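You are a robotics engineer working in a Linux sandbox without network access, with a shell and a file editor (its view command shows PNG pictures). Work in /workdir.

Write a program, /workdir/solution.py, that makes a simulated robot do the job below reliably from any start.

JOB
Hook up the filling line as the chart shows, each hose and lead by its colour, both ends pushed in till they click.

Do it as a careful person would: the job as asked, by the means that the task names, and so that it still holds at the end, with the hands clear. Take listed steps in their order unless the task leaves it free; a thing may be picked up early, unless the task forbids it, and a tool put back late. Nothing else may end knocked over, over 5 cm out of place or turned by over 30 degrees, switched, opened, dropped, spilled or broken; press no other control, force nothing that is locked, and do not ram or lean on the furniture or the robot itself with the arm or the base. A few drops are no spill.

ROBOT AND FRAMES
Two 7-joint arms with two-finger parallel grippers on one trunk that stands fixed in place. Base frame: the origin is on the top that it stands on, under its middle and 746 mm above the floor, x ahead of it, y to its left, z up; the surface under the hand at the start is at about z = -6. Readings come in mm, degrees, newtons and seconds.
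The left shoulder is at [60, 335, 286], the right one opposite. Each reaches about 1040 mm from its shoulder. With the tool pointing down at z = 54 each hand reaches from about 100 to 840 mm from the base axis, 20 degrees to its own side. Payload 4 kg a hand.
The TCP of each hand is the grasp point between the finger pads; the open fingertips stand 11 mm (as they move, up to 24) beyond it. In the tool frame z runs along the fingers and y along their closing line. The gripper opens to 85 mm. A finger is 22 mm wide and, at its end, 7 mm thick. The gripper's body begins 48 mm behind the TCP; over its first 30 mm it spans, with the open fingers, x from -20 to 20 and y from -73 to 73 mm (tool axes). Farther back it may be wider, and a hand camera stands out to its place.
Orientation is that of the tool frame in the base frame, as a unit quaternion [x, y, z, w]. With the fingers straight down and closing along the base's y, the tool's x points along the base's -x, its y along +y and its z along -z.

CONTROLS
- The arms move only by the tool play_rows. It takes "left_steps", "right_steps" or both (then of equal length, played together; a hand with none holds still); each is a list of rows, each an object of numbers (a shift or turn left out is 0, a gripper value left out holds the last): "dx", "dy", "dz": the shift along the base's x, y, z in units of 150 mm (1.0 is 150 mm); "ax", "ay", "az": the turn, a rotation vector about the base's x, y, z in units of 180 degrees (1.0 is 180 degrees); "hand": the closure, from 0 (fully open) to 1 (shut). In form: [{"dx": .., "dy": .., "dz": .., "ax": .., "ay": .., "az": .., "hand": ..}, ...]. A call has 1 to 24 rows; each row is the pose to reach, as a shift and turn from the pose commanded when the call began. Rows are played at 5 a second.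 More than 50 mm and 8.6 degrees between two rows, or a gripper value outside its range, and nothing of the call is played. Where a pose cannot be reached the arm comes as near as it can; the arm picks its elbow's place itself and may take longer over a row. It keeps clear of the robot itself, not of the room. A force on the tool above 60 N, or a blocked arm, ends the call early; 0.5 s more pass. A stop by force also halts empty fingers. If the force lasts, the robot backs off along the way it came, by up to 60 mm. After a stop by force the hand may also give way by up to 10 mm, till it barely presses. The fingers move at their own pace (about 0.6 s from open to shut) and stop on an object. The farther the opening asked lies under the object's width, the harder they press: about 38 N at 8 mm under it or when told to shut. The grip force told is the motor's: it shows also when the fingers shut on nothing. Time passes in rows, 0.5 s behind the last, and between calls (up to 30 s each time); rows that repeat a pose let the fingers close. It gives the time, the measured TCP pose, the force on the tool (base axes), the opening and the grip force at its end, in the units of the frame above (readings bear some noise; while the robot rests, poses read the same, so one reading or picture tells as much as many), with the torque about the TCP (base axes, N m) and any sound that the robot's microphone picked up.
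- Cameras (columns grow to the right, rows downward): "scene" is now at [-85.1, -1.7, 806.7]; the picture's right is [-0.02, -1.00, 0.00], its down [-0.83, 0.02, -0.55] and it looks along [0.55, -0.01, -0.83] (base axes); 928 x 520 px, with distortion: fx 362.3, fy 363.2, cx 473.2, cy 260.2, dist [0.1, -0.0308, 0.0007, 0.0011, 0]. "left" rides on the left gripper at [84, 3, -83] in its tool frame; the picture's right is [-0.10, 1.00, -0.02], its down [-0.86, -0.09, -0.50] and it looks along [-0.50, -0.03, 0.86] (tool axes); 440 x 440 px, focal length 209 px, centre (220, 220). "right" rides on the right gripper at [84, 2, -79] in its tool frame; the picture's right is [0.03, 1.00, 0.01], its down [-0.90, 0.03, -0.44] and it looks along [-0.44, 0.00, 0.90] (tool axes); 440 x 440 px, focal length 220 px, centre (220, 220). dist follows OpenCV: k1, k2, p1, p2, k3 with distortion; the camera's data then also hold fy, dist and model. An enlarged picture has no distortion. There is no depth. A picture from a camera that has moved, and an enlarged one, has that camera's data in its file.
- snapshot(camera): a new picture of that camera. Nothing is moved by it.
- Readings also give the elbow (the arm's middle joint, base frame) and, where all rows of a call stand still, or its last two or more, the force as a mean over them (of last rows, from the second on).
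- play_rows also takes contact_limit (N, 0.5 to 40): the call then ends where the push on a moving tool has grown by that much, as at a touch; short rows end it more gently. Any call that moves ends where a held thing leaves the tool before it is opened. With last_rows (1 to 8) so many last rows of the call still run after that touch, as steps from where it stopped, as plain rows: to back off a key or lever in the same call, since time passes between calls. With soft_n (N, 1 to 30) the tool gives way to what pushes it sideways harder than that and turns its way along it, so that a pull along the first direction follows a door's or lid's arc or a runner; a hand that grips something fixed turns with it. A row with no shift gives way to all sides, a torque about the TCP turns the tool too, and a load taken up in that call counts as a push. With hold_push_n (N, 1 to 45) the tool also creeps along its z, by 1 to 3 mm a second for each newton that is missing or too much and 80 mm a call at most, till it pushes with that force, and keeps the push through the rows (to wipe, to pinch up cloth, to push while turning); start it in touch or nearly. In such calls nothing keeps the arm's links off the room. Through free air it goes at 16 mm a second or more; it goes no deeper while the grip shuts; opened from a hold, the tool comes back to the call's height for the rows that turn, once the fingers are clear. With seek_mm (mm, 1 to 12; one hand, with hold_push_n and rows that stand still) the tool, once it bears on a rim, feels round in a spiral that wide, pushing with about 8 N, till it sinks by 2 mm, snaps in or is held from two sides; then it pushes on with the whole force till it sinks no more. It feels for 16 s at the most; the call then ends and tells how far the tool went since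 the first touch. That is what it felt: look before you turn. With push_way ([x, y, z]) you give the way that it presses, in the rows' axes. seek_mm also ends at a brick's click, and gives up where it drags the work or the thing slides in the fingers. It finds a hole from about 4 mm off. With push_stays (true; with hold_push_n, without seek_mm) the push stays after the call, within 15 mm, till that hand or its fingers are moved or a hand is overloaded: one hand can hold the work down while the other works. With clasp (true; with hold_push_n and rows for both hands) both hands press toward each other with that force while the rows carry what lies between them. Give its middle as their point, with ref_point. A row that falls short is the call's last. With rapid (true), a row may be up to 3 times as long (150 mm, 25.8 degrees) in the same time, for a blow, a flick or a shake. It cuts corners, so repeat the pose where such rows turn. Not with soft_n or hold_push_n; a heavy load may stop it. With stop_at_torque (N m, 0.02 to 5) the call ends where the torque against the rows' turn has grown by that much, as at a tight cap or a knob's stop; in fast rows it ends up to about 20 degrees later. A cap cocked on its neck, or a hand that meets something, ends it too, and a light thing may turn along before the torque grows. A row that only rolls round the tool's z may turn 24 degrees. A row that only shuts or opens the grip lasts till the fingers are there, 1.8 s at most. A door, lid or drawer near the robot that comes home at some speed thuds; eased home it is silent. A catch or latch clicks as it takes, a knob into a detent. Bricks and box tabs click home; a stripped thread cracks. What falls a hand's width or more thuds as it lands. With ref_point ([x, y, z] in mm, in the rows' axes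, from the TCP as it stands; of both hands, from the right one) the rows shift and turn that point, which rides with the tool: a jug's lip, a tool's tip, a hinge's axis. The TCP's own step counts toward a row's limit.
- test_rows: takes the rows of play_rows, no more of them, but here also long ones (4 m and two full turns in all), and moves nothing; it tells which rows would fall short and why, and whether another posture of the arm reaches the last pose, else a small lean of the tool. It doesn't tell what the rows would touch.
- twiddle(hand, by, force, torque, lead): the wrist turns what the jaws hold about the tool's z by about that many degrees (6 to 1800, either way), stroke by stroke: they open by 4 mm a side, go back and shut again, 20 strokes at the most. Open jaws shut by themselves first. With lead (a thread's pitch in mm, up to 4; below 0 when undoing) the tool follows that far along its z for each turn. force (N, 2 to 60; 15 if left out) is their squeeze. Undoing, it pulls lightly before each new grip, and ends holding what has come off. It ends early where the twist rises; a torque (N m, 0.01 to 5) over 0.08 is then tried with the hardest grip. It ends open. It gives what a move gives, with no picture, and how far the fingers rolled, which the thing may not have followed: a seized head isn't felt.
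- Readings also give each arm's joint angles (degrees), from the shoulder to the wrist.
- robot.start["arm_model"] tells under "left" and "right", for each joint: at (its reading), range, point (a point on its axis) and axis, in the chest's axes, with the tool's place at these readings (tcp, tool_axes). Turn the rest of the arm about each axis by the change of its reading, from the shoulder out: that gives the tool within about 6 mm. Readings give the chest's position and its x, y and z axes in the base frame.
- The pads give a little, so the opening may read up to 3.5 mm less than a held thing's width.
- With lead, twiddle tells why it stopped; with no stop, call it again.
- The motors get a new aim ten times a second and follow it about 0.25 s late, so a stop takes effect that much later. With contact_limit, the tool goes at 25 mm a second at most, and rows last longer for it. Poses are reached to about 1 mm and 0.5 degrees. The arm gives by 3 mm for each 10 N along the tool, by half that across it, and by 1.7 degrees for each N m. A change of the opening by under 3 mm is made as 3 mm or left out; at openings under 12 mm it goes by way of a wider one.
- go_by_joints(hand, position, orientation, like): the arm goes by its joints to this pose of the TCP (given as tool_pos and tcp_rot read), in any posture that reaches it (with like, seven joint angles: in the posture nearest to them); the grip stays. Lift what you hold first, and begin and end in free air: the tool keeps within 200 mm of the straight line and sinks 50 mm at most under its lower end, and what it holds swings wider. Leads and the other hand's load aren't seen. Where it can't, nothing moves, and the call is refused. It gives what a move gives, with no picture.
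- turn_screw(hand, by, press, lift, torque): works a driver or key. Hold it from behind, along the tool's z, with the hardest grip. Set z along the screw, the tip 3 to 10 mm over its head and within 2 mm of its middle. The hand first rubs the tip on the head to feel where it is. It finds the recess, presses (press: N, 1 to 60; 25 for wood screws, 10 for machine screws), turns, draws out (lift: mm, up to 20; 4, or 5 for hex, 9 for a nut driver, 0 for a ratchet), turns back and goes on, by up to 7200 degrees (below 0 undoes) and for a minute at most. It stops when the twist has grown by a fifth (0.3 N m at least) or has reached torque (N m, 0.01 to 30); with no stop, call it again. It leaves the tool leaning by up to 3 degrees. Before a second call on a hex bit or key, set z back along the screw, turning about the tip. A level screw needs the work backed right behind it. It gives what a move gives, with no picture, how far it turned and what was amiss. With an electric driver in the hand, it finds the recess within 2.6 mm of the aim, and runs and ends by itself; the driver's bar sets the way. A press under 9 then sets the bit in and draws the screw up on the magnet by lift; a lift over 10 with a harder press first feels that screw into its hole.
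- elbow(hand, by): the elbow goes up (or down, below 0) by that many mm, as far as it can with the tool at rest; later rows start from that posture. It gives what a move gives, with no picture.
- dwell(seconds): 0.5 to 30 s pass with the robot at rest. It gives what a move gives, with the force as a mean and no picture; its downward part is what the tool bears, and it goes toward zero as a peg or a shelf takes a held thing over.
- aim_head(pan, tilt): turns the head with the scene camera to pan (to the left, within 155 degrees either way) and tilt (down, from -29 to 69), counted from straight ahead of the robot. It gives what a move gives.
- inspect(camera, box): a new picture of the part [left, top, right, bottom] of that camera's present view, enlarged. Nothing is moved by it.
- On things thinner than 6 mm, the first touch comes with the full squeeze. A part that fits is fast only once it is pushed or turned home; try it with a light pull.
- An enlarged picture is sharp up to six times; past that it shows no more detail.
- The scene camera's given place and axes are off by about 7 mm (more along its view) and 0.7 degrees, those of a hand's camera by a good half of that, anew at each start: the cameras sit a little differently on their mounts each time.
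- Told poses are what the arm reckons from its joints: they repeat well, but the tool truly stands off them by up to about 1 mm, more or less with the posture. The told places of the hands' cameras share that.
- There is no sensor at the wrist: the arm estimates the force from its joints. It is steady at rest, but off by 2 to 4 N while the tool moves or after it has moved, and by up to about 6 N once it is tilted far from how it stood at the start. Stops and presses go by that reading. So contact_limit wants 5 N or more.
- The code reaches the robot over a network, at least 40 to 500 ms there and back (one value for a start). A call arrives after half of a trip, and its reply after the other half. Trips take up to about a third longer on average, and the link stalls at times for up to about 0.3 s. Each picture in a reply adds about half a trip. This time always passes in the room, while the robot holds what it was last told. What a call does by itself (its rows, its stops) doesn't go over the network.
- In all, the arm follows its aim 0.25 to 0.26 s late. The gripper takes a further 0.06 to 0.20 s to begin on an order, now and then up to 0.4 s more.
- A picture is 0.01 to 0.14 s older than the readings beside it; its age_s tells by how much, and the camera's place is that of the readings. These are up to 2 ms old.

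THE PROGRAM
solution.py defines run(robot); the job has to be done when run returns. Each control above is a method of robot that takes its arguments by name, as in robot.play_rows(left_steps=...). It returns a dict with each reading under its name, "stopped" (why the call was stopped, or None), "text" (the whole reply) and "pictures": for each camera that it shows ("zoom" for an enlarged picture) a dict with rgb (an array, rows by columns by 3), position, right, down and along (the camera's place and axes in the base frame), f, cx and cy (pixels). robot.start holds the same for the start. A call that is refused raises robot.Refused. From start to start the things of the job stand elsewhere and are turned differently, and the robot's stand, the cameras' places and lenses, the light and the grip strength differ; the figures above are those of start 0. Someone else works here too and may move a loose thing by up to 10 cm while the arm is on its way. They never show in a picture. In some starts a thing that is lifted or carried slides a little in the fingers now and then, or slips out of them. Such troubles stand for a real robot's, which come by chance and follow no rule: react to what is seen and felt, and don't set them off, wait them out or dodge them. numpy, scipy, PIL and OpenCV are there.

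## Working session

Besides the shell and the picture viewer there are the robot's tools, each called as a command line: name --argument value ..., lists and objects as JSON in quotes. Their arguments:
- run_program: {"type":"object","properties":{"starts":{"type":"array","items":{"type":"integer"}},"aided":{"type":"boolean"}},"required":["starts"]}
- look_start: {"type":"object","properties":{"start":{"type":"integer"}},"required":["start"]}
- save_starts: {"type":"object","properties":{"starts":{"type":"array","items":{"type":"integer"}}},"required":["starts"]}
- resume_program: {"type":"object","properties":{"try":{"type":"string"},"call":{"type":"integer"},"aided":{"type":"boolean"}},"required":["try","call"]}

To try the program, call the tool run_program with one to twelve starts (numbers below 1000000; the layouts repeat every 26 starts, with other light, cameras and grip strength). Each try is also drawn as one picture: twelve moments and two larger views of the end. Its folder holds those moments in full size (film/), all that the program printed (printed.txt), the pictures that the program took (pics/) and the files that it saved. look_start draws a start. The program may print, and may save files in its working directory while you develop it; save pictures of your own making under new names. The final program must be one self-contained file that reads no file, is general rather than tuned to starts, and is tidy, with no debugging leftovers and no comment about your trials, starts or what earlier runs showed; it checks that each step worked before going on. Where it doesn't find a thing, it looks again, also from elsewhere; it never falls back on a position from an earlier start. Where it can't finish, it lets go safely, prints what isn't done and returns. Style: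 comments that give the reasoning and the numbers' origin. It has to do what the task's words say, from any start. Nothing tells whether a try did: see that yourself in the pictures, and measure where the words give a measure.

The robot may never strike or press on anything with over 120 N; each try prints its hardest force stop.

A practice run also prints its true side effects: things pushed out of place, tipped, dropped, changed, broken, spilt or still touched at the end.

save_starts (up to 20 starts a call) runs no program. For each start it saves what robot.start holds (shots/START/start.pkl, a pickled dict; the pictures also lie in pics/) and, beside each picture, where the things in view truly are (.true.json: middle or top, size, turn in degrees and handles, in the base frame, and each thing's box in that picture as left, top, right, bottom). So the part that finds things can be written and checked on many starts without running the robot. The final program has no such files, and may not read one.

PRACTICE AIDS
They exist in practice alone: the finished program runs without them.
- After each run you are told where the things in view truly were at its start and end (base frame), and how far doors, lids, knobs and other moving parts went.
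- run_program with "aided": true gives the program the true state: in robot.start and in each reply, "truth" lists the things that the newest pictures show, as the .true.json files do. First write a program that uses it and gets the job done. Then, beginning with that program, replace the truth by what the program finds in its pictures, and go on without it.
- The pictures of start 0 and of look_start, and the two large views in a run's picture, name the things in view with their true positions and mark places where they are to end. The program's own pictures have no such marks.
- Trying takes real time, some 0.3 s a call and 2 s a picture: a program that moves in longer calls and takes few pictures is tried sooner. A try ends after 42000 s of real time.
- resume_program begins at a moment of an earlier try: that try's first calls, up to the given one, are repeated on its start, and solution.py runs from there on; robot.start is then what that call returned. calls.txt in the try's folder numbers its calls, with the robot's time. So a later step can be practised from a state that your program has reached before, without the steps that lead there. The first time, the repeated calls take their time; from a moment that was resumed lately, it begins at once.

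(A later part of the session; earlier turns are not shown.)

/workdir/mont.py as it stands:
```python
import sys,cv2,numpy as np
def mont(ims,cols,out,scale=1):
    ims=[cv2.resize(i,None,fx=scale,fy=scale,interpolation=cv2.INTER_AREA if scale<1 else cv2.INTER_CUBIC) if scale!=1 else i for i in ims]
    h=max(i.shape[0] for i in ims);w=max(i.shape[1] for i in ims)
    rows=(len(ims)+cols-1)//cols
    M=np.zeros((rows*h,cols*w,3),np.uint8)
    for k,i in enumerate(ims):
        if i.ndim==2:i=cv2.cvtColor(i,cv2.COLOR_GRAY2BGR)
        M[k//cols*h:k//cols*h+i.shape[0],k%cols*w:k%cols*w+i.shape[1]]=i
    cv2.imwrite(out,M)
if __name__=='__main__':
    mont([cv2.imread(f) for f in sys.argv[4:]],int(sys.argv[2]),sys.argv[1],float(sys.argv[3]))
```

View /workdir/v/m0.jpg

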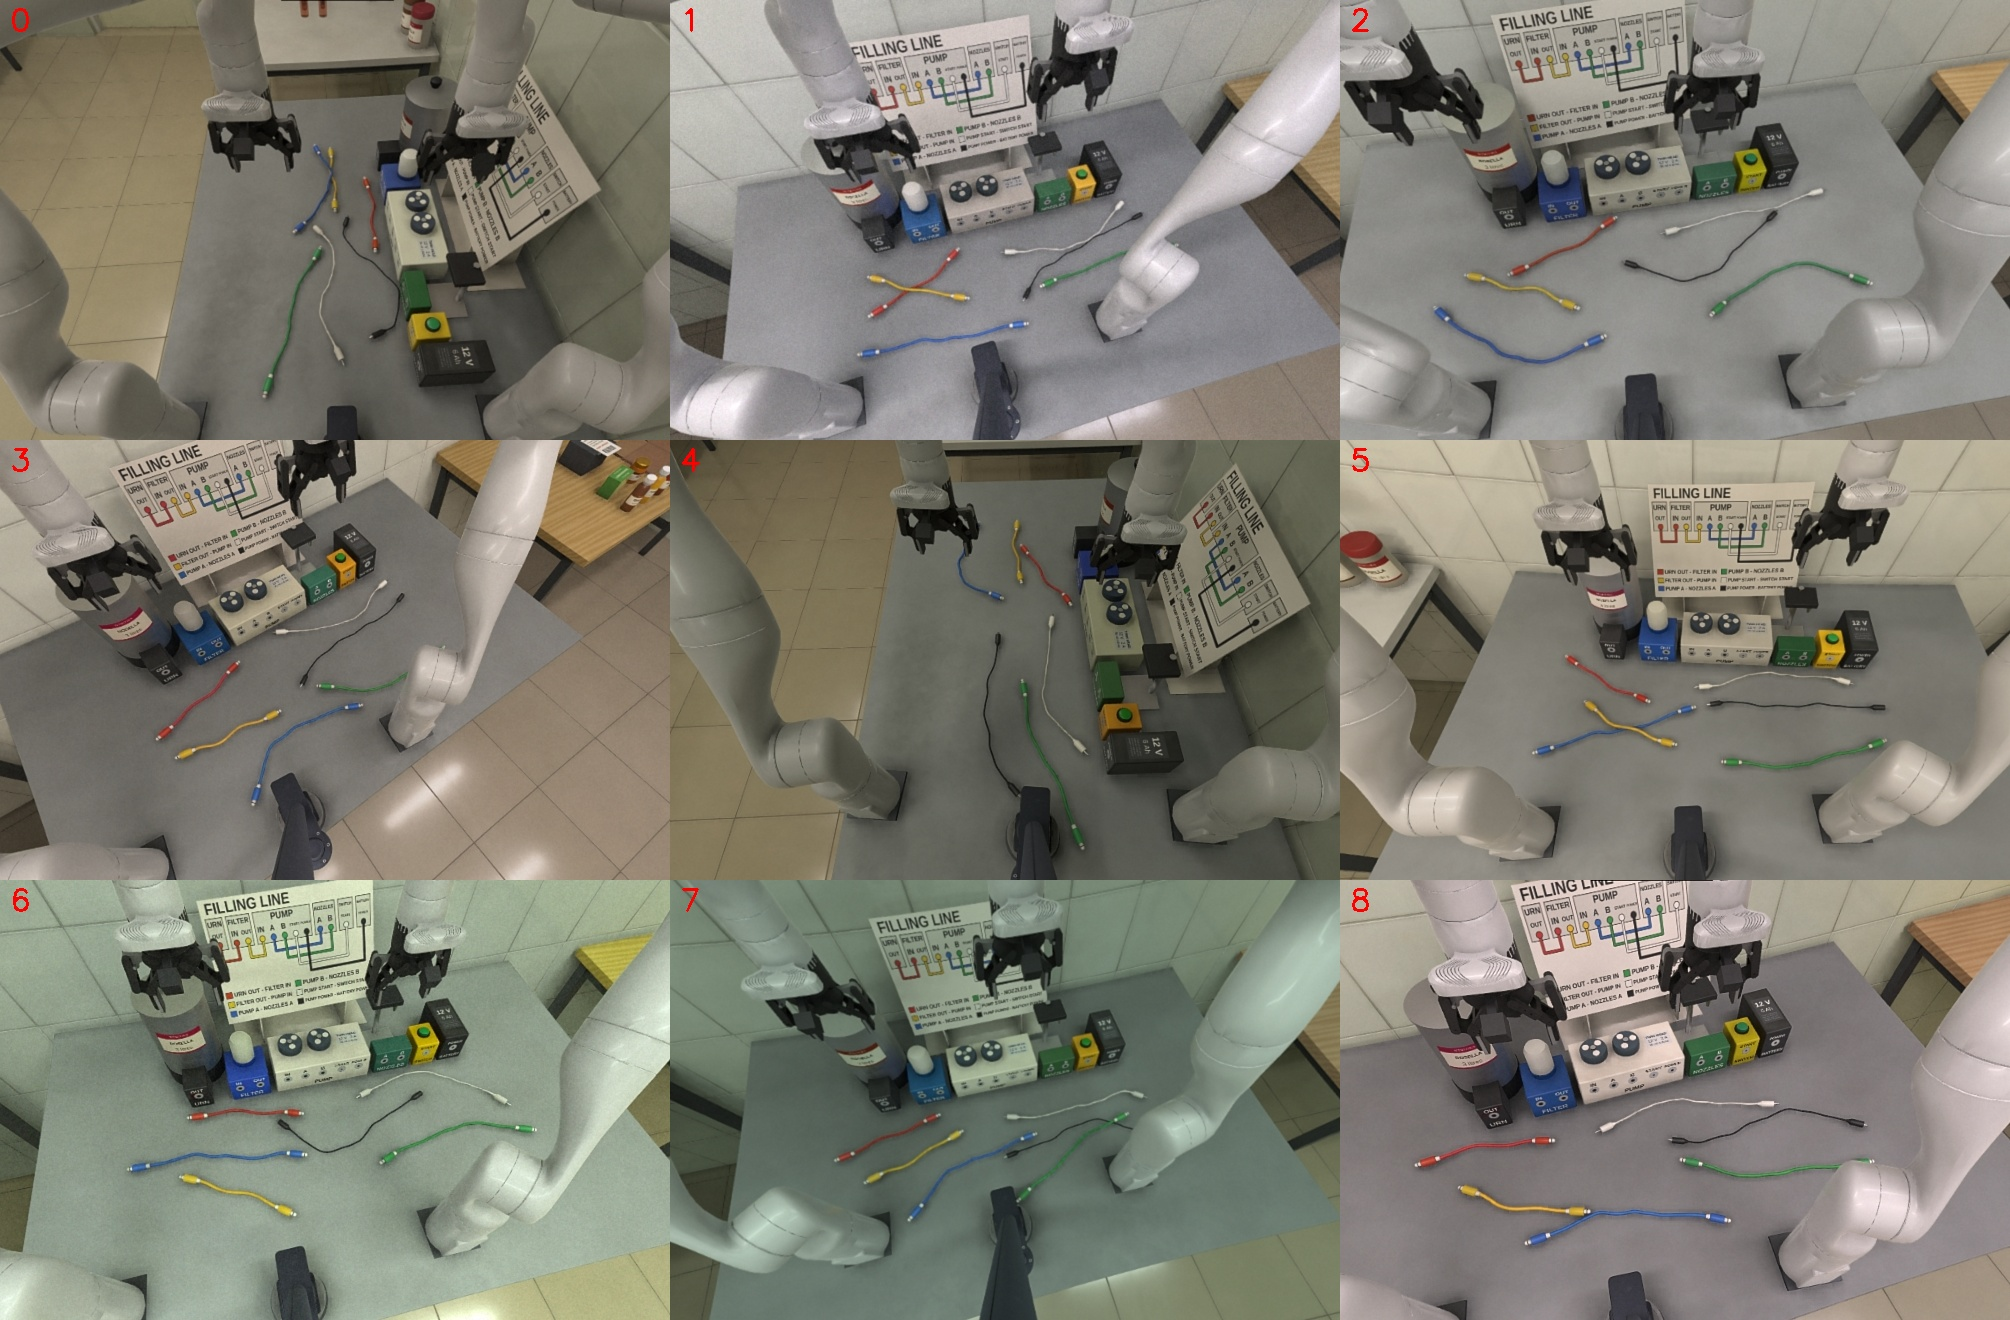

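View /workdir/v/m1.jpg

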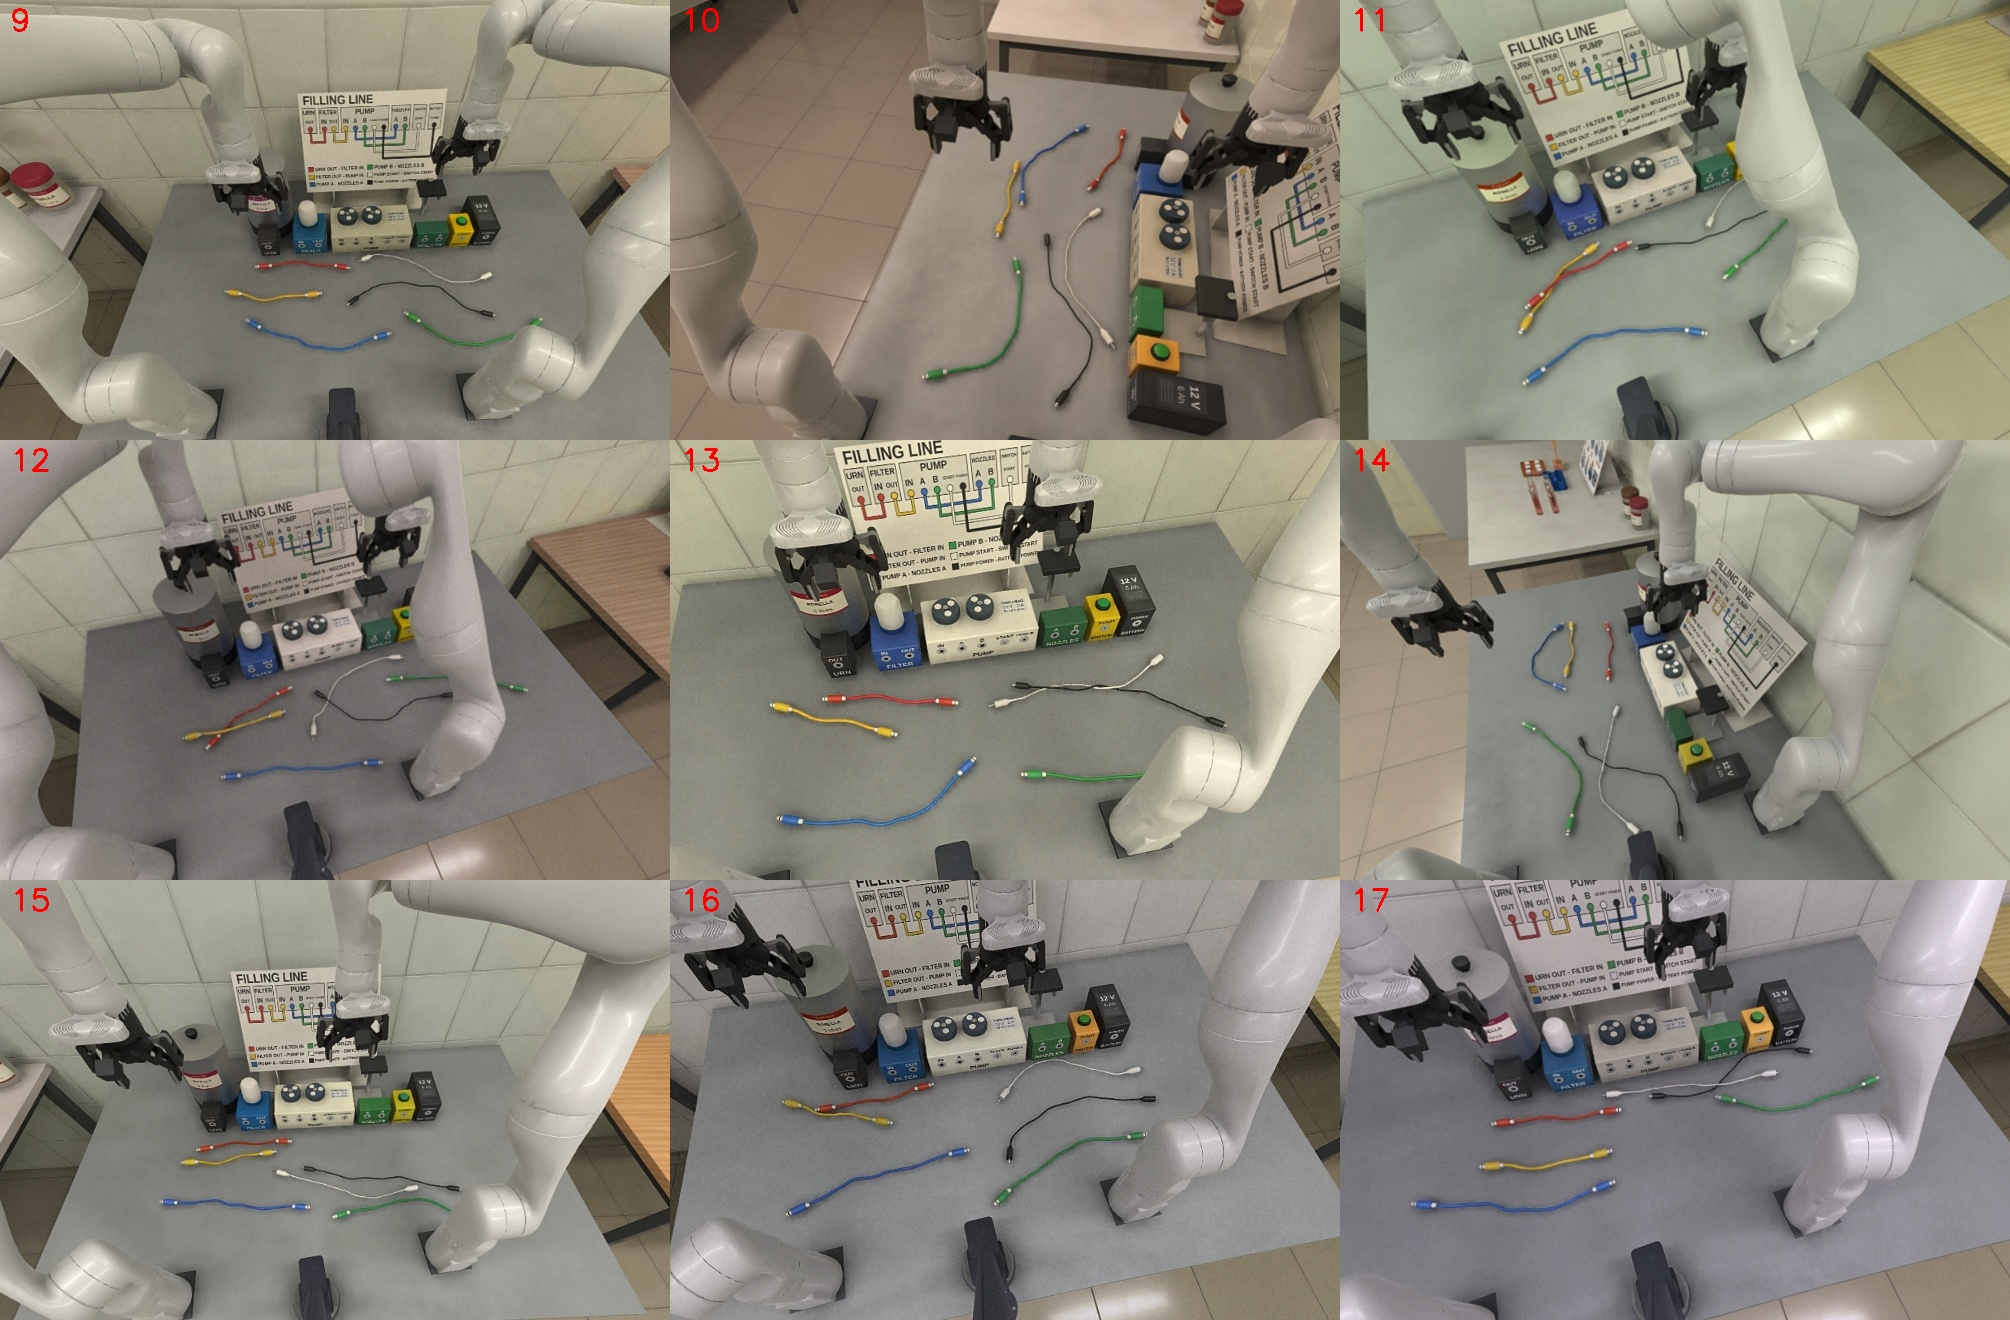

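View /workdir/v/m2.jpg

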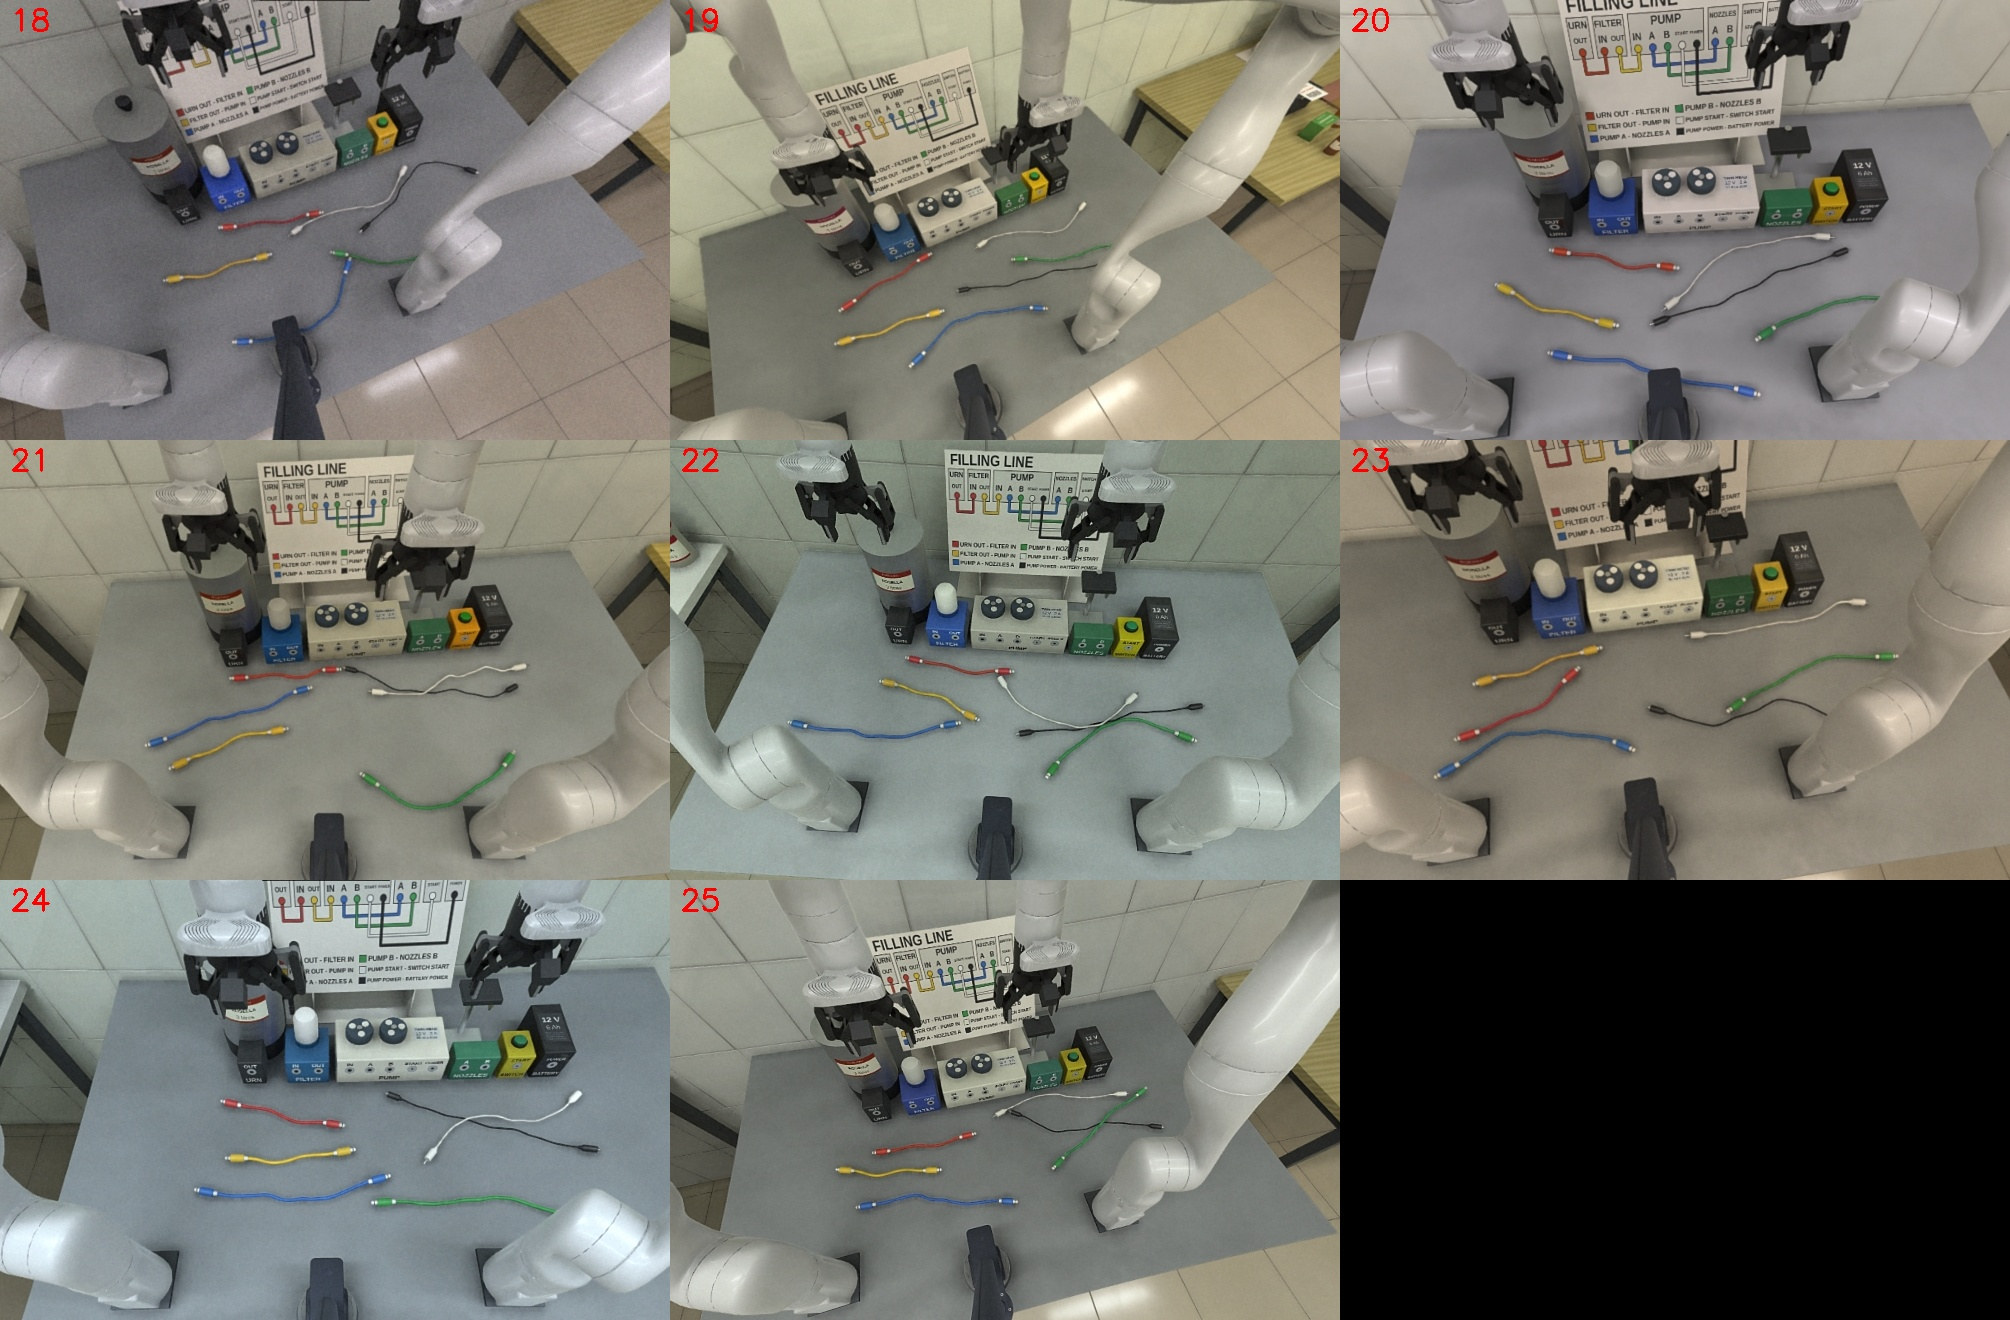

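```bash
cd /workdir; python3 -c "
import json,collections
C=collections.Counter()
for s in range(26):
    seen={}
    for c in ['scene','left','right']:
        for t in json.load(open(f'shots/{s}/pics/000_{c}.true.json'))['things']:
            seen[(t['name'],tuple(t['centre']))]=t
    for k,t in seen.items(): C[k[0]]+=1
    print(s,' '.join(f\"{k[0][:3]}({k[1][0]:.0f},{k[1][1]:.0f},{k[1][2]:.0f}|{t['yaw']:.0f})\" for k,t in seen.items() if 'size' in t), set(tuple(t['size']) for t in seen.values() if 'size' in t))
print(C)
"; python3 -c "
import json
for t in json.load(open('/workdir/shots/24/pics/000_scene.true.json'))['things']: print(t)" | tail -8
```

```text
0 red(745,-89,2|101) red(507,-100,2|-93) yel(884,20,2|-85) yel(654,9,2|91) blu(903,66,2|-71) blu(574,111,2|49) gre(484,58,2|-115) gre(140,158,2|77) whi(567,60,1|129) whi(202,3,1|-66) {(14.0, 14.0, 50.0), (16.0, 16.0, 48.0)}
1 red(258,232,4|-161) red(362,18,4|37) yel(349,225,4|149) yel(232,27,4|-29) blu(161,262,4|167) blu(117,-96,4|-6) gre(201,-204,4|-172) gre(206,-562,4|172) whi(324,-132,2|-17) whi(378,-496,2|-147) {(14.0, 14.0, 50.0), (16.0, 16.0, 48.0)}
2 red(354,259,2|24) red(471,50,2|-145) yel(346,351,2|-17) yel(260,142,2|152) blu(265,408,2|-45) blu(176,88,2|-161) gre(223,-176,2|-143) gre(267,-501,2|-31) whi(432,-96,1|12) whi(517,-479,1|8) {(14.0, 14.0, 50.0), (16.0, 16.0, 48.0)}
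3 red(345,212,2|21) red(444,-6,2|24) yel(268,184,2|-3) yel(260,-43,2|-177) blu(92,73,2|-130) blu(178,-242,2|-19) gre(268,-203,2|-32) whi(493,-170,0|157) whi(503,-537,0|17) bla(313,-160,1|-139) {(14.0, 14.0, 50.0), (14.0, 14.0, 46.0), (16.0, 16.0, 48.0)}
4 red(828,69,0|123) red(632,-65,0|-60) yel(937,101,0|-90) yel(709,74,0|-71) blu(924,233,0|-114) blu(633,137,0|156) gre(339,40,0|102) gre(6,-91,0|114) whi(555,-24,-2|-97) whi(194,-99,-2|133) {(14.0, 14.0, 50.0), (16.0, 16.0, 48.0)}
5 red(514,310,3|139) red(381,111,3|-30) yel(363,242,3|-51) yel(252,44,3|169) blu(247,341,3|18) blu(343,-6,3|16) gre(195,-107,3|176) gre(231,-462,3|-161) whi(412,-53,2|2) whi(411,-435,2|157) {(14.0, 14.0, 50.0), (16.0, 16.0, 48.0)}
6 red(457,164,8|-3) red(416,-71,8|161) yel(295,190,8|155) yel(175,-5,8|144) blu(348,299,8|179) blu(302,-55,8|-19) gre(245,-260,8|-158) gre(248,-607,8|-21) whi(435,-257,7|-161) whi(338,-593,7|-56) {(14.0, 14.0, 50.0), (16.0, 16.0, 48.0)}
7 red(287,381,7|12) red(347,149,7|-167) yel(209,313,7|-162) yel(278,93,7|21) blu(94,219,7|-139) blu(223,-104,7|8) gre(67,-50,7|-150) gre(216,-375,7|16) whi(296,-70,5|163) whi(271,-452,6|-38) {(14.0, 14.0, 50.0), (16.0, 16.0, 48.0)}
8 red(412,365,2|10) red(415,128,2|-11) yel(327,282,2|149) yel(237,72,2|-15) blu(197,154,2|-171) blu(167,-197,2|-23) gre(300,-175,2|-26) gre(227,-522,2|178) whi(422,-8,0|18) whi(411,-385,0|167) {(14.0, 14.0, 50.0), (16.0, 16.0, 48.0)}
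9 red(458,220,0|2) red(441,-17,0|164) yel(372,296,0|168) yel(353,69,0|5) blu(273,229,0|-32) blu(221,-113,0|-167) gre(268,-200,0|-38) gre(233,-527,0|-150) whi(469,-88,-1|24) whi(388,-445,-1|-158) {(14.0, 14.0, 50.0), (16.0, 16.0, 48.0)}
10 red(979,-159,3|83) red(753,-87,3|-119) yel(788,125,3|90) yel(558,131,3|-92) blu(983,-41,3|-139) blu(671,91,3|96) gre(460,72,3|111) gre(178,189,3|-156) whi(659,-100,2|-134) whi(315,-141,2|127) {(14.0, 14.0, 50.0), (16.0, 16.0, 48.0)}
11 red(356,140,-1|2) red(414,-91,-2|-173) yel(311,169,-2|-133) yel(438,-17,-2|20) blu(192,176,-2|-165) blu(139,-163,-2|-34) gre(239,-300,-2|22) gre(338,-645,-2|-170) whi(388,-318,-3|-136) whi(435,-663,-3|-50) {(14.0, 14.0, 50.0), (16.0, 16.0, 48.0)}
12 red(322,167,1|-149) red(418,-49,1|11) yel(356,218,1|178) yel(351,-11,1|1) blu(215,138,1|-1) blu(136,-214,1|145) gre(357,-369,1|172) gre(215,-695,1|-32) whi(268,-93,0|-107) whi(429,-409,0|-16) {(14.0, 14.0, 50.0), (16.0, 16.0, 48.0)}
13 red(447,195,-1|-6) red(390,-38,-1|-18) yel(447,301,-1|153) yel(345,95,-1|-25) blu(201,281,-1|-21) blu(237,-53,-1|-145) gre(194,-176,-1|-2) whi(364,-148,-2|-174) whi(405,-522,-3|27) bla(399,-204,-2|-20) {(14.0, 14.0, 50.0), (14.0, 14.0, 46.0), (16.0, 16.0, 48.0)}
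14 red(849,-51,-1|88) red(613,-13,-1|-106) yel(891,80,-1|-92) yel(667,122,-1|74) blu(899,127,-1|-142) blu(606,148,-1|137) gre(482,249,-1|136) gre(165,161,-1|-109) whi(466,-12,-2|-120) whi(109,11,-2|127) {(14.0, 14.0, 50.0), (16.0, 16.0, 48.0)}
15 red(464,279,3|4) red(454,40,3|168) yel(424,319,3|173) yel(420,91,3|1) blu(304,364,3|-13) blu(232,11,3|-5) gre(193,-92,3|-171) whi(346,58,2|154) whi(239,-308,2|4) bla(346,-23,2|166) {(14.0, 14.0, 50.0), (14.0, 14.0, 46.0), (16.0, 16.0, 48.0)}
16 red(452,299,7|180) red(458,60,7|3) yel(484,375,6|152) yel(383,170,7|-31) blu(214,365,7|15) blu(260,9,7|-1) gre(132,-61,7|-149) gre(198,-405,7|-6) whi(387,-130,5|42) whi(374,-473,6|-179) {(14.0, 14.0, 50.0), (16.0, 16.0, 48.0)}
17 red(469,225,7|-12) red(420,-11,7|167) yel(369,260,7|165) yel(320,36,7|-6) blu(328,391,7|-24) blu(245,48,7|-177) gre(361,-275,7|-33) gre(292,-616,7|-173) whi(465,-23,6|169) whi(393,-408,6|-9) {(14.0, 14.0, 50.0), (16.0, 16.0, 48.0)}
18 red(386,77,7|-12) red(356,-162,7|172) yel(280,237,7|173) yel(273,8,7|0) blu(73,109,7|-16) blu(181,-196,7|-126) gre(221,-186,7|-27) whi(321,-94,6|-158) whi(416,-450,6|45) bla(274,-279,6|-152) {(14.0, 14.0, 50.0), (14.0, 14.0, 46.0), (16.0, 16.0, 48.0)}
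19 red(374,241,7|-160) red(446,13,7|13) yel(278,260,7|-3) yel(262,31,7|164) blu(161,106,7|-155) blu(168,-234,7|-26) gre(332,-247,7|-18) gre(265,-598,7|177) whi(426,-159,6|-161) whi(442,-524,6|32) {(14.0, 14.0, 50.0), (16.0, 16.0, 48.0)}
20 red(377,203,-1|164) red(316,-27,-1|-14) yel(299,312,-1|-33) yel(202,105,-1|162) blu(147,197,-1|-17) blu(44,-149,-1|159) gre(149,-203,-1|-152) whi(231,-24,-2|33) whi(356,-373,-2|-11) bla(197,1,-2|16) {(14.0, 14.0, 50.0), (14.0, 14.0, 46.0), (16.0, 16.0, 48.0)}
21 red(434,228,6|-175) red(459,-8,6|3) yel(206,331,6|30) yel(287,119,6|-168) blu(258,395,6|-157) blu(398,65,6|18) gre(169,-89,6|-35) gre(218,-400,6|-132) whi(392,-119,5|-7) whi(466,-488,5|-166) {(14.0, 14.0, 50.0), (16.0, 16.0, 48.0)}
22 red(438,236,2|-12) red(416,-2,2|-180) yel(364,288,2|-13) yel(284,74,1|154) blu(240,475,2|-10) blu(260,120,2|15) gre(164,-118,2|-126) gre(261,-423,2|-23) whi(387,4,0|122) whi(357,-316,0|45) {(14.0, 14.0, 50.0), (16.0, 16.0, 48.0)}
23 red(246,322,-2|12) red(348,110,-2|35) yel(363,288,-2|11) yel(401,61,-2|-175) blu(181,358,-2|-155) blu(171,20,-2|-33) gre(219,-219,-2|-153) gre(276,-565,-2|-8) whi(402,-172,-3|175) whi(423,-559,-3|-14) {(14.0, 14.0, 50.0), (16.0, 16.0, 48.0)}
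24 red(446,216,0|164) red(390,-17,0|166) yel(308,191,0|179) yel(322,-38,0|-169) blu(233,245,0|-12) blu(258,-109,0|-163) gre(207,-113,0|-177) whi(311,-219,-1|51) whi(455,-554,-1|-137) bla(463,-153,-1|-27) {(14.0, 14.0, 50.0), (14.0, 14.0, 46.0), (16.0, 16.0, 48.0)}
25 red(365,217,2|171) red(356,-23,2|-179) yel(333,310,2|160) yel(275,89,2|-11) blu(221,262,2|175) blu(142,-86,2|-17) gre(210,-244,2|32) gre(373,-565,2|-154) whi(407,-129,0|-161) whi(381,-508,0|-11) {(14.0, 14.0, 50.0), (16.0, 16.0, 48.0)}
Counter({'red coupler': 52, 'yellow coupler': 52, 'blue coupler': 52, 'white plug': 52, 'green coupler': 46, 'red hose': 26, 'yellow hose': 26, 'blue hose': 26, 'green hose': 26, 'white lead': 26, 'black lead': 26, 'black plug': 6})
{'name': 'blue coupler', 'centre': [258.0, -109.0, 0.0], 'size': [16.0, 16.0, 48.0], 'yaw': -163.0, 'tilt': 90, 'foot_top_z': [-8.0, 9.0], 'box': [497, 294, 521, 305]}
{'name': 'green hose', 'centre': [208.0, -293.0, -4.0], 'corners': [[208.0, -136.0, 0.0], [208.0, -136.0, 0.0], [186.0, -446.0, 0.0], [186.0, -446.0, 0.0]], 'top_z': 0.0, 'box': [525, 315, 687, 333]}
{'name': 'green coupler', 'centre': [207.0, -113.0, 0.0], 'size': [16.0, 16.0, 48.0], 'yaw': -177.0, 'tilt': 90, 'foot_top_z': [-8.0, 9.0], 'box': [501, 318, 526, 326]}
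{'name': 'white lead', 'centre': [395.0, -379.0, -4.0], 'corners': [[439.0, -537.0, -1.0], [329.0, -234.0, -1.0], [329.0, -234.0, -1.0], [439.0, -537.0, -1.0]], 'top_z': -1.0, 'box': [567, 222, 700, 267]}
{'name': 'white plug', 'centre': [311.0, -219.0, -1.0], 'size': [14.0, 14.0, 50.0], 'yaw': 51.0, 'tilt': 90, 'foot_top_z': [-10.0, 8.0], 'box': [553, 266, 567, 284]}
{'name': 'white plug', 'centre': [455.0, -554.0, -1.0], 'size': [14.0, 14.0, 50.0], 'yaw': -137.0, 'tilt': 90, 'foot_top_z': [-10.0, 8.0], 'box': [698, 210, 712, 223]}
{'name': 'black lead', 'centre': [388.0, -349.0, -5.0], 'corners': [[453.0, -173.0, -1.0], [453.0, -173.0, -1.0], [328.0, -526.0, -1.0], [328.0, -526.0, -1.0]], 'top_z': -1.0, 'box': [532, 218, 709, 268]}
{'name': 'black plug', 'centre': [463.0, -153.0, -1.0], 'size': [14.0, 14.0, 46.0], 'yaw': -27.0, 'tilt': 90, 'foot_top_z': [-8.0, 7.0], 'box': [514, 211, 533, 221]}
```

```bash
cd /workdir; cat > lib0.py <<'E'
import numpy as np, pickle, time
from scipy.spatial.transform import Rotation as Rot
DOWN=Rot.from_quat([0,1,0,0])
def orient(yaw,lean=0.0):
    # yaw: heading of tool -x ; lean: fingers tip toward heading
    return Rot.from_euler('z',yaw,degrees=True)*Rot.from_euler('y',-lean,degrees=True)*DOWN
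class R0:
    def __init__(s,robot):
        s.r=robot; s.last=robot.start; s.n=0
        s.cmd={h:(np.array(robot.start[h+'_tool_pos'],float),Rot.from_quat(robot.start[h+'_tcp_rot'])) for h in('left','right')}
    def pose(s,h): return np.array(s.last[h+'_tool_pos'],float),Rot.from_quat(s.last[h+'_tcp_rot'])
    def move(s,h,p,R=None,hand=None,step=40,**kw):
        p0,R0_=s.pose(h); p=np.array(p,float); R=R0_ if R is None else R
        rv=(R*R0_.inv()).as_rotvec(degrees=True)
        n=int(max(1,np.ceil(np.linalg.norm(p-p0)/step),np.ceil(np.linalg.norm(rv)/8)))
        m=min(n,24)
        rows=[]
        for i in range(1,m+1):
            d=(p-p0)*i/n/150;a=rv*i/n/180
            r=dict(dx=d[0],dy=d[1],dz=d[2],ax=a[0],ay=a[1],az=a[2])
            r={k:float(v) for k,v in r.items()}
            if hand is not None:r['hand']=hand
            rows.append(r)
        s.last=s.r.play_rows(**{h+'_steps':rows},**kw)
        if n>m and not s.last['stopped']: return s.move(h,p,R,hand,step,**kw)
        return s.last
    def save(s,name,rep):
        pickle.dump(dict(rep,_last={k:v for k,v in s.last.items() if k!='pictures'}),open(name+'.pkl','wb'))
E
cat > ex1.py <<'E'
def run(robot):
    b=R0(robot)
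    print([a for a in dir(robot) if not a.startswith('_')])
    r=b.move('left',[300,450,400]); print(r['text']); print(r.keys(), r['pictures'].keys())
    b.move('right',[300,-150,300])
    r=robot.snapshot(camera='scene'); print(r['text'],r.keys()); b.save('s0',r)
    for i,box in enumerate([[350,110,490,220],[450,110,590,220],[570,110,710,220],[380,0,620,130]]):
        r=robot.inspect(camera='scene',box=box); print(r['text']); b.save(f'z{i}',r)
        print({k:(v if k!='rgb' else v.shape) for k,v in r['pictures']['zoom'].items()})
    for i,y in enumerate([100,-50,-200,-350,-480]):
        r=b.move('right',[400,y,110],orient(0,25)); print(r['text'])
        b.save(f'h{i}',robot.snapshot(camera='right'))
        r=robot.inspect(camera='right',box=[110,80,330,300]); b.save(f'hz{i}',r)
        print({k:(v if k!='rgb' else v.shape) for k,v in r['pictures']['zoom'].items()})
E
cat lib0.py ex1.py > solution.py
```

```text
(no output)
```

run_program --starts '[24]' --aided true

```text
start 24: the program ran to its end; ended at 18 s after 22 calls; force stops 0; side effects: none; picture: runs/004_start24/film.png
truly, at the start (base frame, mm): red hose middle [416.0, 100.0, -3.0]; red coupler middle [446.0, 216.0, 0.0], turned 164.0 degrees; red coupler middle [390.0, -17.0, 0.0], turned 166.0 degrees; yellow hose middle [308.0, 76.0, -3.0]; yellow coupler middle [308.0, 191.0, 0.0], turned 179.0 degrees; yellow coupler middle [322.0, -38.0, 0.0], turned -169.0 degrees; blue hose middle [225.0, 66.0, -4.0]; blue coupler middle [233.0, 245.0, 0.0], turned -12.0 degrees; blue coupler middle [258.0, -109.0, 0.0], turned -163.0 degrees; green hose middle [208.0, -293.0, -4.0]; green coupler middle [207.0, -113.0, 0.0], turned -177.0 degrees; white lead middle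 [395.0, -379.0, -4.0]; white plug middle [311.0, -219.0, -1.0], turned 51.0 degrees; white plug middle [455.0, -554.0, -1.0], turned -137.0 degrees; black lead middle [388.0, -349.0, -5.0]; black plug middle [463.0, -153.0, -1.0], turned -27.0 degrees
truly, at the end (base frame, mm): red hose middle [416.0, 100.0, -3.0]; red coupler middle [446.0, 216.0, 0.0], turned 164.0 degrees; red coupler middle [390.0, -17.0, 0.0], turned 166.0 degrees; yellow hose middle [308.0, 76.0, -3.0]; yellow coupler middle [308.0, 191.0, 0.0], turned 179.0 degrees; yellow coupler middle [322.0, -38.0, 0.0], turned -169.0 degrees; blue hose middle [225.0, 66.0, -4.0]; blue coupler middle [233.0, 245.0, 0.0], turned -12.0 degrees; blue coupler middle [258.0, -109.0, 0.0], turned -163.0 degrees; green hose middle [208.0, -293.0, -4.0]; green coupler middle [207.0, -113.0, 0.0], turned -177.0 degrees; white lead middle [395.0, -379.0, -4.0]; white plug middle [311.0, -219.0, -1.0], turned 51.0 degrees; white plug middle [455.0, -554.0, -1.0], turned -137.0 degrees; black lead middle [388.0, -349.0, -5.0]; black plug middle [463.0, -153.0, -1.0], turned -27.0 degrees
tion: [0.1, -0.0, 285.9]
chest axes: [[1.0, 0.0, 0.0], [0.0, 1.0, 0.0], [0.0, 0.0, 1.0]]
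head pan, tilt: [-0.9, 64.0]
{'position': array([ 294. , -205.5,  150.6]), 'right': array([-9.000e-04,  9.949e-01,  1.008e-01]), 'down': array([ 0.6865, -0.0727,  0.7235]), 'along': array([ 0.7272,  0.0698, -0.6829]), 'f': 461.5, 'cx': 220.0, 'cy': 280.0, 'age_s': 0.08, 'rgb': (440, 440, 3)}
t: 15.8
left_tool_pos: [299.8, 449.9, 400.4]
left_tcp_rot: [0.0, 1.0, 0.0, 0.0]
left_wrist_force: [-0.3, -0.8, -0.4]
left_wrist_torque: [0.04, -0.03, -0.05]
left_finger_gap: 85.0
left_grip_force: 0.1
left_joint angles: [62.1, -24.1, 57.5, 96.6, 20.3, 96.5, 175.3]
left_elbow: [-10.9, 481.1, 672.0]
right_tool_pos: [400.4, -348.7, 109.5]
right_tcp_rot: [-0.002, 0.976, 0.0, 0.216]
right_wrist_force: [-0.7, 1.2, 1.3]
right_wrist_torque: [-0.07, -0.1, -0.04]
right_finger_gap: 85.0
right_grip_force: 0.1
right_joint angles: [-55.3, 35.1, -69.7, 144.9, 102.4, 34.4, 81.4]
right_elbow: [187.0, -530.0, 634.2]
right joints allow a turn about the tool's z of: [260.0, -90.0]
chest position: [0.1, -0.0, 285.9]
chest axes: [[1.0, -0.0001, 0.0], [0.0001, 1.0, 0.0], [0.0, 0.0, 1.0]]
head pan, tilt: [-0.9, 64.0]
{'position': array([ 294.8, -353.4,  150.1]), 'right': array([-6.000e-04,  9.949e-01,  1.012e-01]), 'down': array([ 0.6865, -0.0732,  0.7235]), 'along': array([ 0.7272,  0.07  , -0.6829]), 'f': 461.5, 'cx': 220.0, 'cy': 280.0, 'age_s': 0.096, 'rgb': (440, 440, 3)}
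t: 17.5
left_tool_pos: [299.8, 449.9, 400.4]
left_tcp_rot: [0.0, 1.0, 0.0, 0.0]
left_wrist_force: [-0.2, -0.8, -0.3]
left_wrist_torque: [0.03, -0.03, -0.06]
left_finger_gap: 85.0
left_grip_force: 0.0
left_joint angles: [62.1, -24.1, 57.5, 96.6, 20.3, 96.5, 175.3]
left_elbow: [-10.9, 481.1, 672.0]
right_tool_pos: [399.9, -480.2, 110.4]
right_tcp_rot: [0.002, 0.976, 0.0, 0.216]
right_wrist_force: [-1.0, 2.0, -0.6]
right_wrist_torque: [-0.22, -0.4, -0.12]
right_finger_gap: 85.0
right_grip_force: 0.0
right_joint angles: [-80.1, 34.0, -60.7, 137.2, 87.2, 17.0, 126.3]
right_elbow: [91.0, -558.1, 638.0]
right joints allow a turn about the tool's z of: [360.0, -50.0]
chest position: [0.1, -0.0, 285.9]
chest axes: [[1.0, 0.0, 0.0], [0.0, 1.0, 0.0], [0.0, 0.0, 1.0]]
head pan, tilt: [-0.9, 64.0]
{'position': array([ 294.5, -484.3,  151.1]), 'right': array([0.0063, 0.9948, 0.1014]), 'down': array([ 0.6858, -0.0781,  0.7236]), 'along': array([ 0.7277,  0.065 , -0.6827]), 'f': 461.5, 'cx': 220.0, 'cy': 280.0, 'age_s': 0.101, 'rgb': (440, 440, 3)}
```

```bash
cd /workdir; ls runs/004_start24 runs/004_start24/*/; head -60 runs/004_start24/printed.txt | cut -c1-600; cat runs/004_start24/calls.txt | cut -c1-150; python3 mont.py v/a.jpg 2 1 runs/004_start24/pics/*zoom*.png
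```

```text
runs/004_start24:
calls.txt
film
film.png
h0.pkl
h1.pkl
h2.pkl
h3.pkl
h4.pkl
hz0.pkl
hz1.pkl
hz2.pkl
hz3.pkl
hz4.pkl
pics
printed.txt
s0.pkl
solution.py
z0.pkl
z1.pkl
z2.pkl
z3.pkl

runs/004_start24/film/:
00_0s.png
01_0s.png
02_6s.png
03_6s.png
04_6s.png
05_6s.png
06_12s.png
07_12s.png
08_18s.png
09_18s.png
10_18s.png
11_18s.png

runs/004_start24/pics/:
000_left.json
000_left.png
000_right.json
000_right.png
000_scene.json
000_scene.png
004_scene.json
004_scene.png
005_zoom.json
005_zoom.png
006_zoom.json
006_zoom.png
007_zoom.json
007_zoom.png
008_zoom.json
008_zoom.png
010_right.json
010_right.png
011_zoom.json
011_zoom.png
014_right.json
014_right.png
015_zoom.json
015_zoom.png
017_right.json
017_right.png
018_zoom.json
018_zoom.png
020_right.json
020_right.png
021_zoom.json
021_zoom.png
024_right.json
024_right.png
025_zoom.json
025_zoom.png
['Refused', 'start']
t: 4.3
left_tool_pos: [299.8, 450.0, 400.4]
left_tcp_rot: [0.0, 1.0, 0.0, 0.0]
left_wrist_force: [-0.3, -0.7, -0.6]
left_wrist_torque: [0.03, -0.05, -0.05]
left_finger_gap: 85.0
left_grip_force: 0.1
left_joint angles: [62.1, -24.1, 57.5, 96.6, 20.3, 96.5, 175.3]
left_elbow: [-11.0, 480.9, 672.1]
right_tool_pos: [460.0, -289.0, 297.4]
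right_tcp_rot: [0.0, 1.0, 0.001, 0.0]
right_wrist_force: [0.0, -0.2, 0.0]
right_wrist_torque: [-0.03, 0.03, 0.02]
right_finger_gap: 85.0
right_grip_force: 0.0
right_joint angles: [-42.2, 32.8, -78.1, 90.9, 32.3, 82.8, 141.8]
right_elbow: [217.9, -487.0, 643.0]
left joints allow a turn about the tool's z of: [30.0, -360.0]
chest position: [0.1, -0.0, 285.9]
chest axes: [[1.0, 0.0, 0.0], [0.0, 1.0, 0.0], [0.0, 0.0, 1.0]]
head pan, tilt: [-0.9, 64.0]
dict_keys(['stopped', 'text', 't', 'left_tool_pos', 'left_tcp_rot', 'left_wrist_force', 'left_wrist_torque', 'left_finger_gap', 'left_grip_force', 'left_joint angles', 'left_elbow', 'right_tool_pos', 'right_tcp_rot', 'right_wrist_force', 'right_wrist_torque', 'right_finger_gap', 'right_grip_force', 'right_joint angles', 'right_elbow', "left joints allow a turn about the tool's z of", 'chest position', 'chest axes', 'head pan, tilt', 'truth', 'pictures']) dict_keys([])
taken dict_keys(['stopped', 'text', 'taken', 'truth', 'pictures'])
4.79 times; it has an f, cx and cy of its own
{'position': array([-94.6,  -0.9, 797.5]), 'right': array([-0.0149, -0.9999,  0.    ]), 'down': array([-0.8988,  0.0134, -0.4381]), 'along': array([ 0.438 , -0.0065, -0.8989]), 'f': 1990.8, 'cx': 639.9, 'cy': 782.9, 'age_s': 0.081, 'rgb': (518, 928, 3)}
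4.78 times; it has an f, cx and cy of its own
{'position': array([-94.6,  -0.9, 797.5]), 'right': array([-0.0149, -0.9999,  0.    ]), 'down': array([-0.8988,  0.0134, -0.4381]), 'along': array([ 0.438 , -0.0065, -0.8989]), 'f': 1986.2, 'cx': 165.7, 'cy': 781.4, 'age_s': 0.087, 'rgb': (518, 928, 3)}
4.78 times; it has an f, cx and cy of its own
{'position': array([-94.6,  -0.9, 797.5]), 'right': array([-0.0149, -0.9999,  0.    ]), 'down': array([-0.8988,  0.0134, -0.4381]), 'along': array([ 0.438 , -0.0065, -0.8989]), 'f': 1984.7, 'cx': -390.3, 'cy': 777.3, 'age_s': 0.083, 'rgb': (518, 928, 3)}
3.93 times; it has an f, cx and cy of its own
{'position': array([-94.6,  -0.9, 797.5]), 'right': array([-0.0149, -0.9999,  0.    ]), 'down': array([-0.8988,  0.0134, -0.4381]), 'along': array([ 0.438 , -0.0065, -0.8989]), 'f': 1633.0, 'cx': 299.3, 'cy': 1050.9, 'age_s': 0.102, 'rgb': (518, 928, 3)}
t: 9.4
left_tool_pos: [299.8, 450.0, 400.4]
left_tcp_rot: [-0.001, 1.0, 0.0, 0.0]
left_wrist_force: [-0.3, -0.7, -0.3]
left_wrist_torque: [0.05, -0.04, -0.06]
left_finger_gap: 85.0
left_grip_force: 0.1
left_joint angles: [62.1, -24.1, 57.5, 96.6, 20.3, 96.5, 175.3]
left_elbow: [-11.0, 480.9, 672.1]
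right_tool_pos: [400.3, 100.3, 110.3]
right_tcp_rot: [0.001, 0.977, 0.001, 0.215]
right_wrist_force: [-1.1, 0.1, 0.2]
right_wrist_torque: [-0.05, -0.23, 0.03]
right_finger_gap: 85.0
right_grip_force: 0.1
right_joint angles: [39.3, 45.5, -40.3, 96.6, 65.9, 57.3, 68.0]
right_elbow: [293.9, -147.0, 583.9]
right joints allow a turn about the tool's z of: [330.0, -110.0]
chest position: [0.1, -0.0, 285.9]
chest axes: [[1.0, 0.0, 0.0], [0.0, 1.0, 0.0], [0.0, 0.0, 1.0]]
head pan, tilt: [-0.9, 64.0]
{'position': array([294.9,  95.2, 150.6]), 'right': array([0.0023, 0.9945, 0.1051]), 'down': array([ 0.6864, -0.0779,  0.723 ]), 'along': array([ 0.7272,  0.0705, -0.6828]), 'f': 461.5, 'cx': 220.0, 'cy': 280.0, 'age_s': 0.082, 'rgb': (440, 440, 3)}
t: 11.8
left_tool_pos: [299.8, 450.0, 400.4]
left_tcp_rot: [0.0, 1.0, 0.0, 0.0]
left_wrist_force: [-0.4, -0.7, -0.3]
left_wrist_torque: [0.02, -0.05, -0.06]
left_finger_gap: 85.0
1 4.3 s play_rows
2 6.4 s play_rows
3 6.5 s snapshot
4 6.6 s inspect
5 6.7 s inspect
6 6.9 s inspect
7 7.0 s inspect
8 9.4 s play_rows
9 9.5 s snapshot
10 9.6 s inspect
11 11.8 s play_rows
12 11.9 s snapshot
13 12.1 s inspect
14 13.5 s play_rows
15 13.6 s snapshot
16 13.7 s inspect
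17 15.8 s play_rows
18 15.8 s snapshot
19 15.9 s inspect
20 17.5 s play_rows
21 17.6 s snapshot
22 17.7 s inspect
```

```bash
cd /workdir; P=runs/004_start24/pics; python3 mont.py v/a.jpg 2 1 $P/00[5-8]*zoom.png; python3 mont.py v/b.jpg 4 1 $P/01[047]_right.png $P/020_right.png $P/01[158]_zoom.png $P/021_zoom.png $P/024_right.png $P/025_zoom.png
```

```text
(no output)
```

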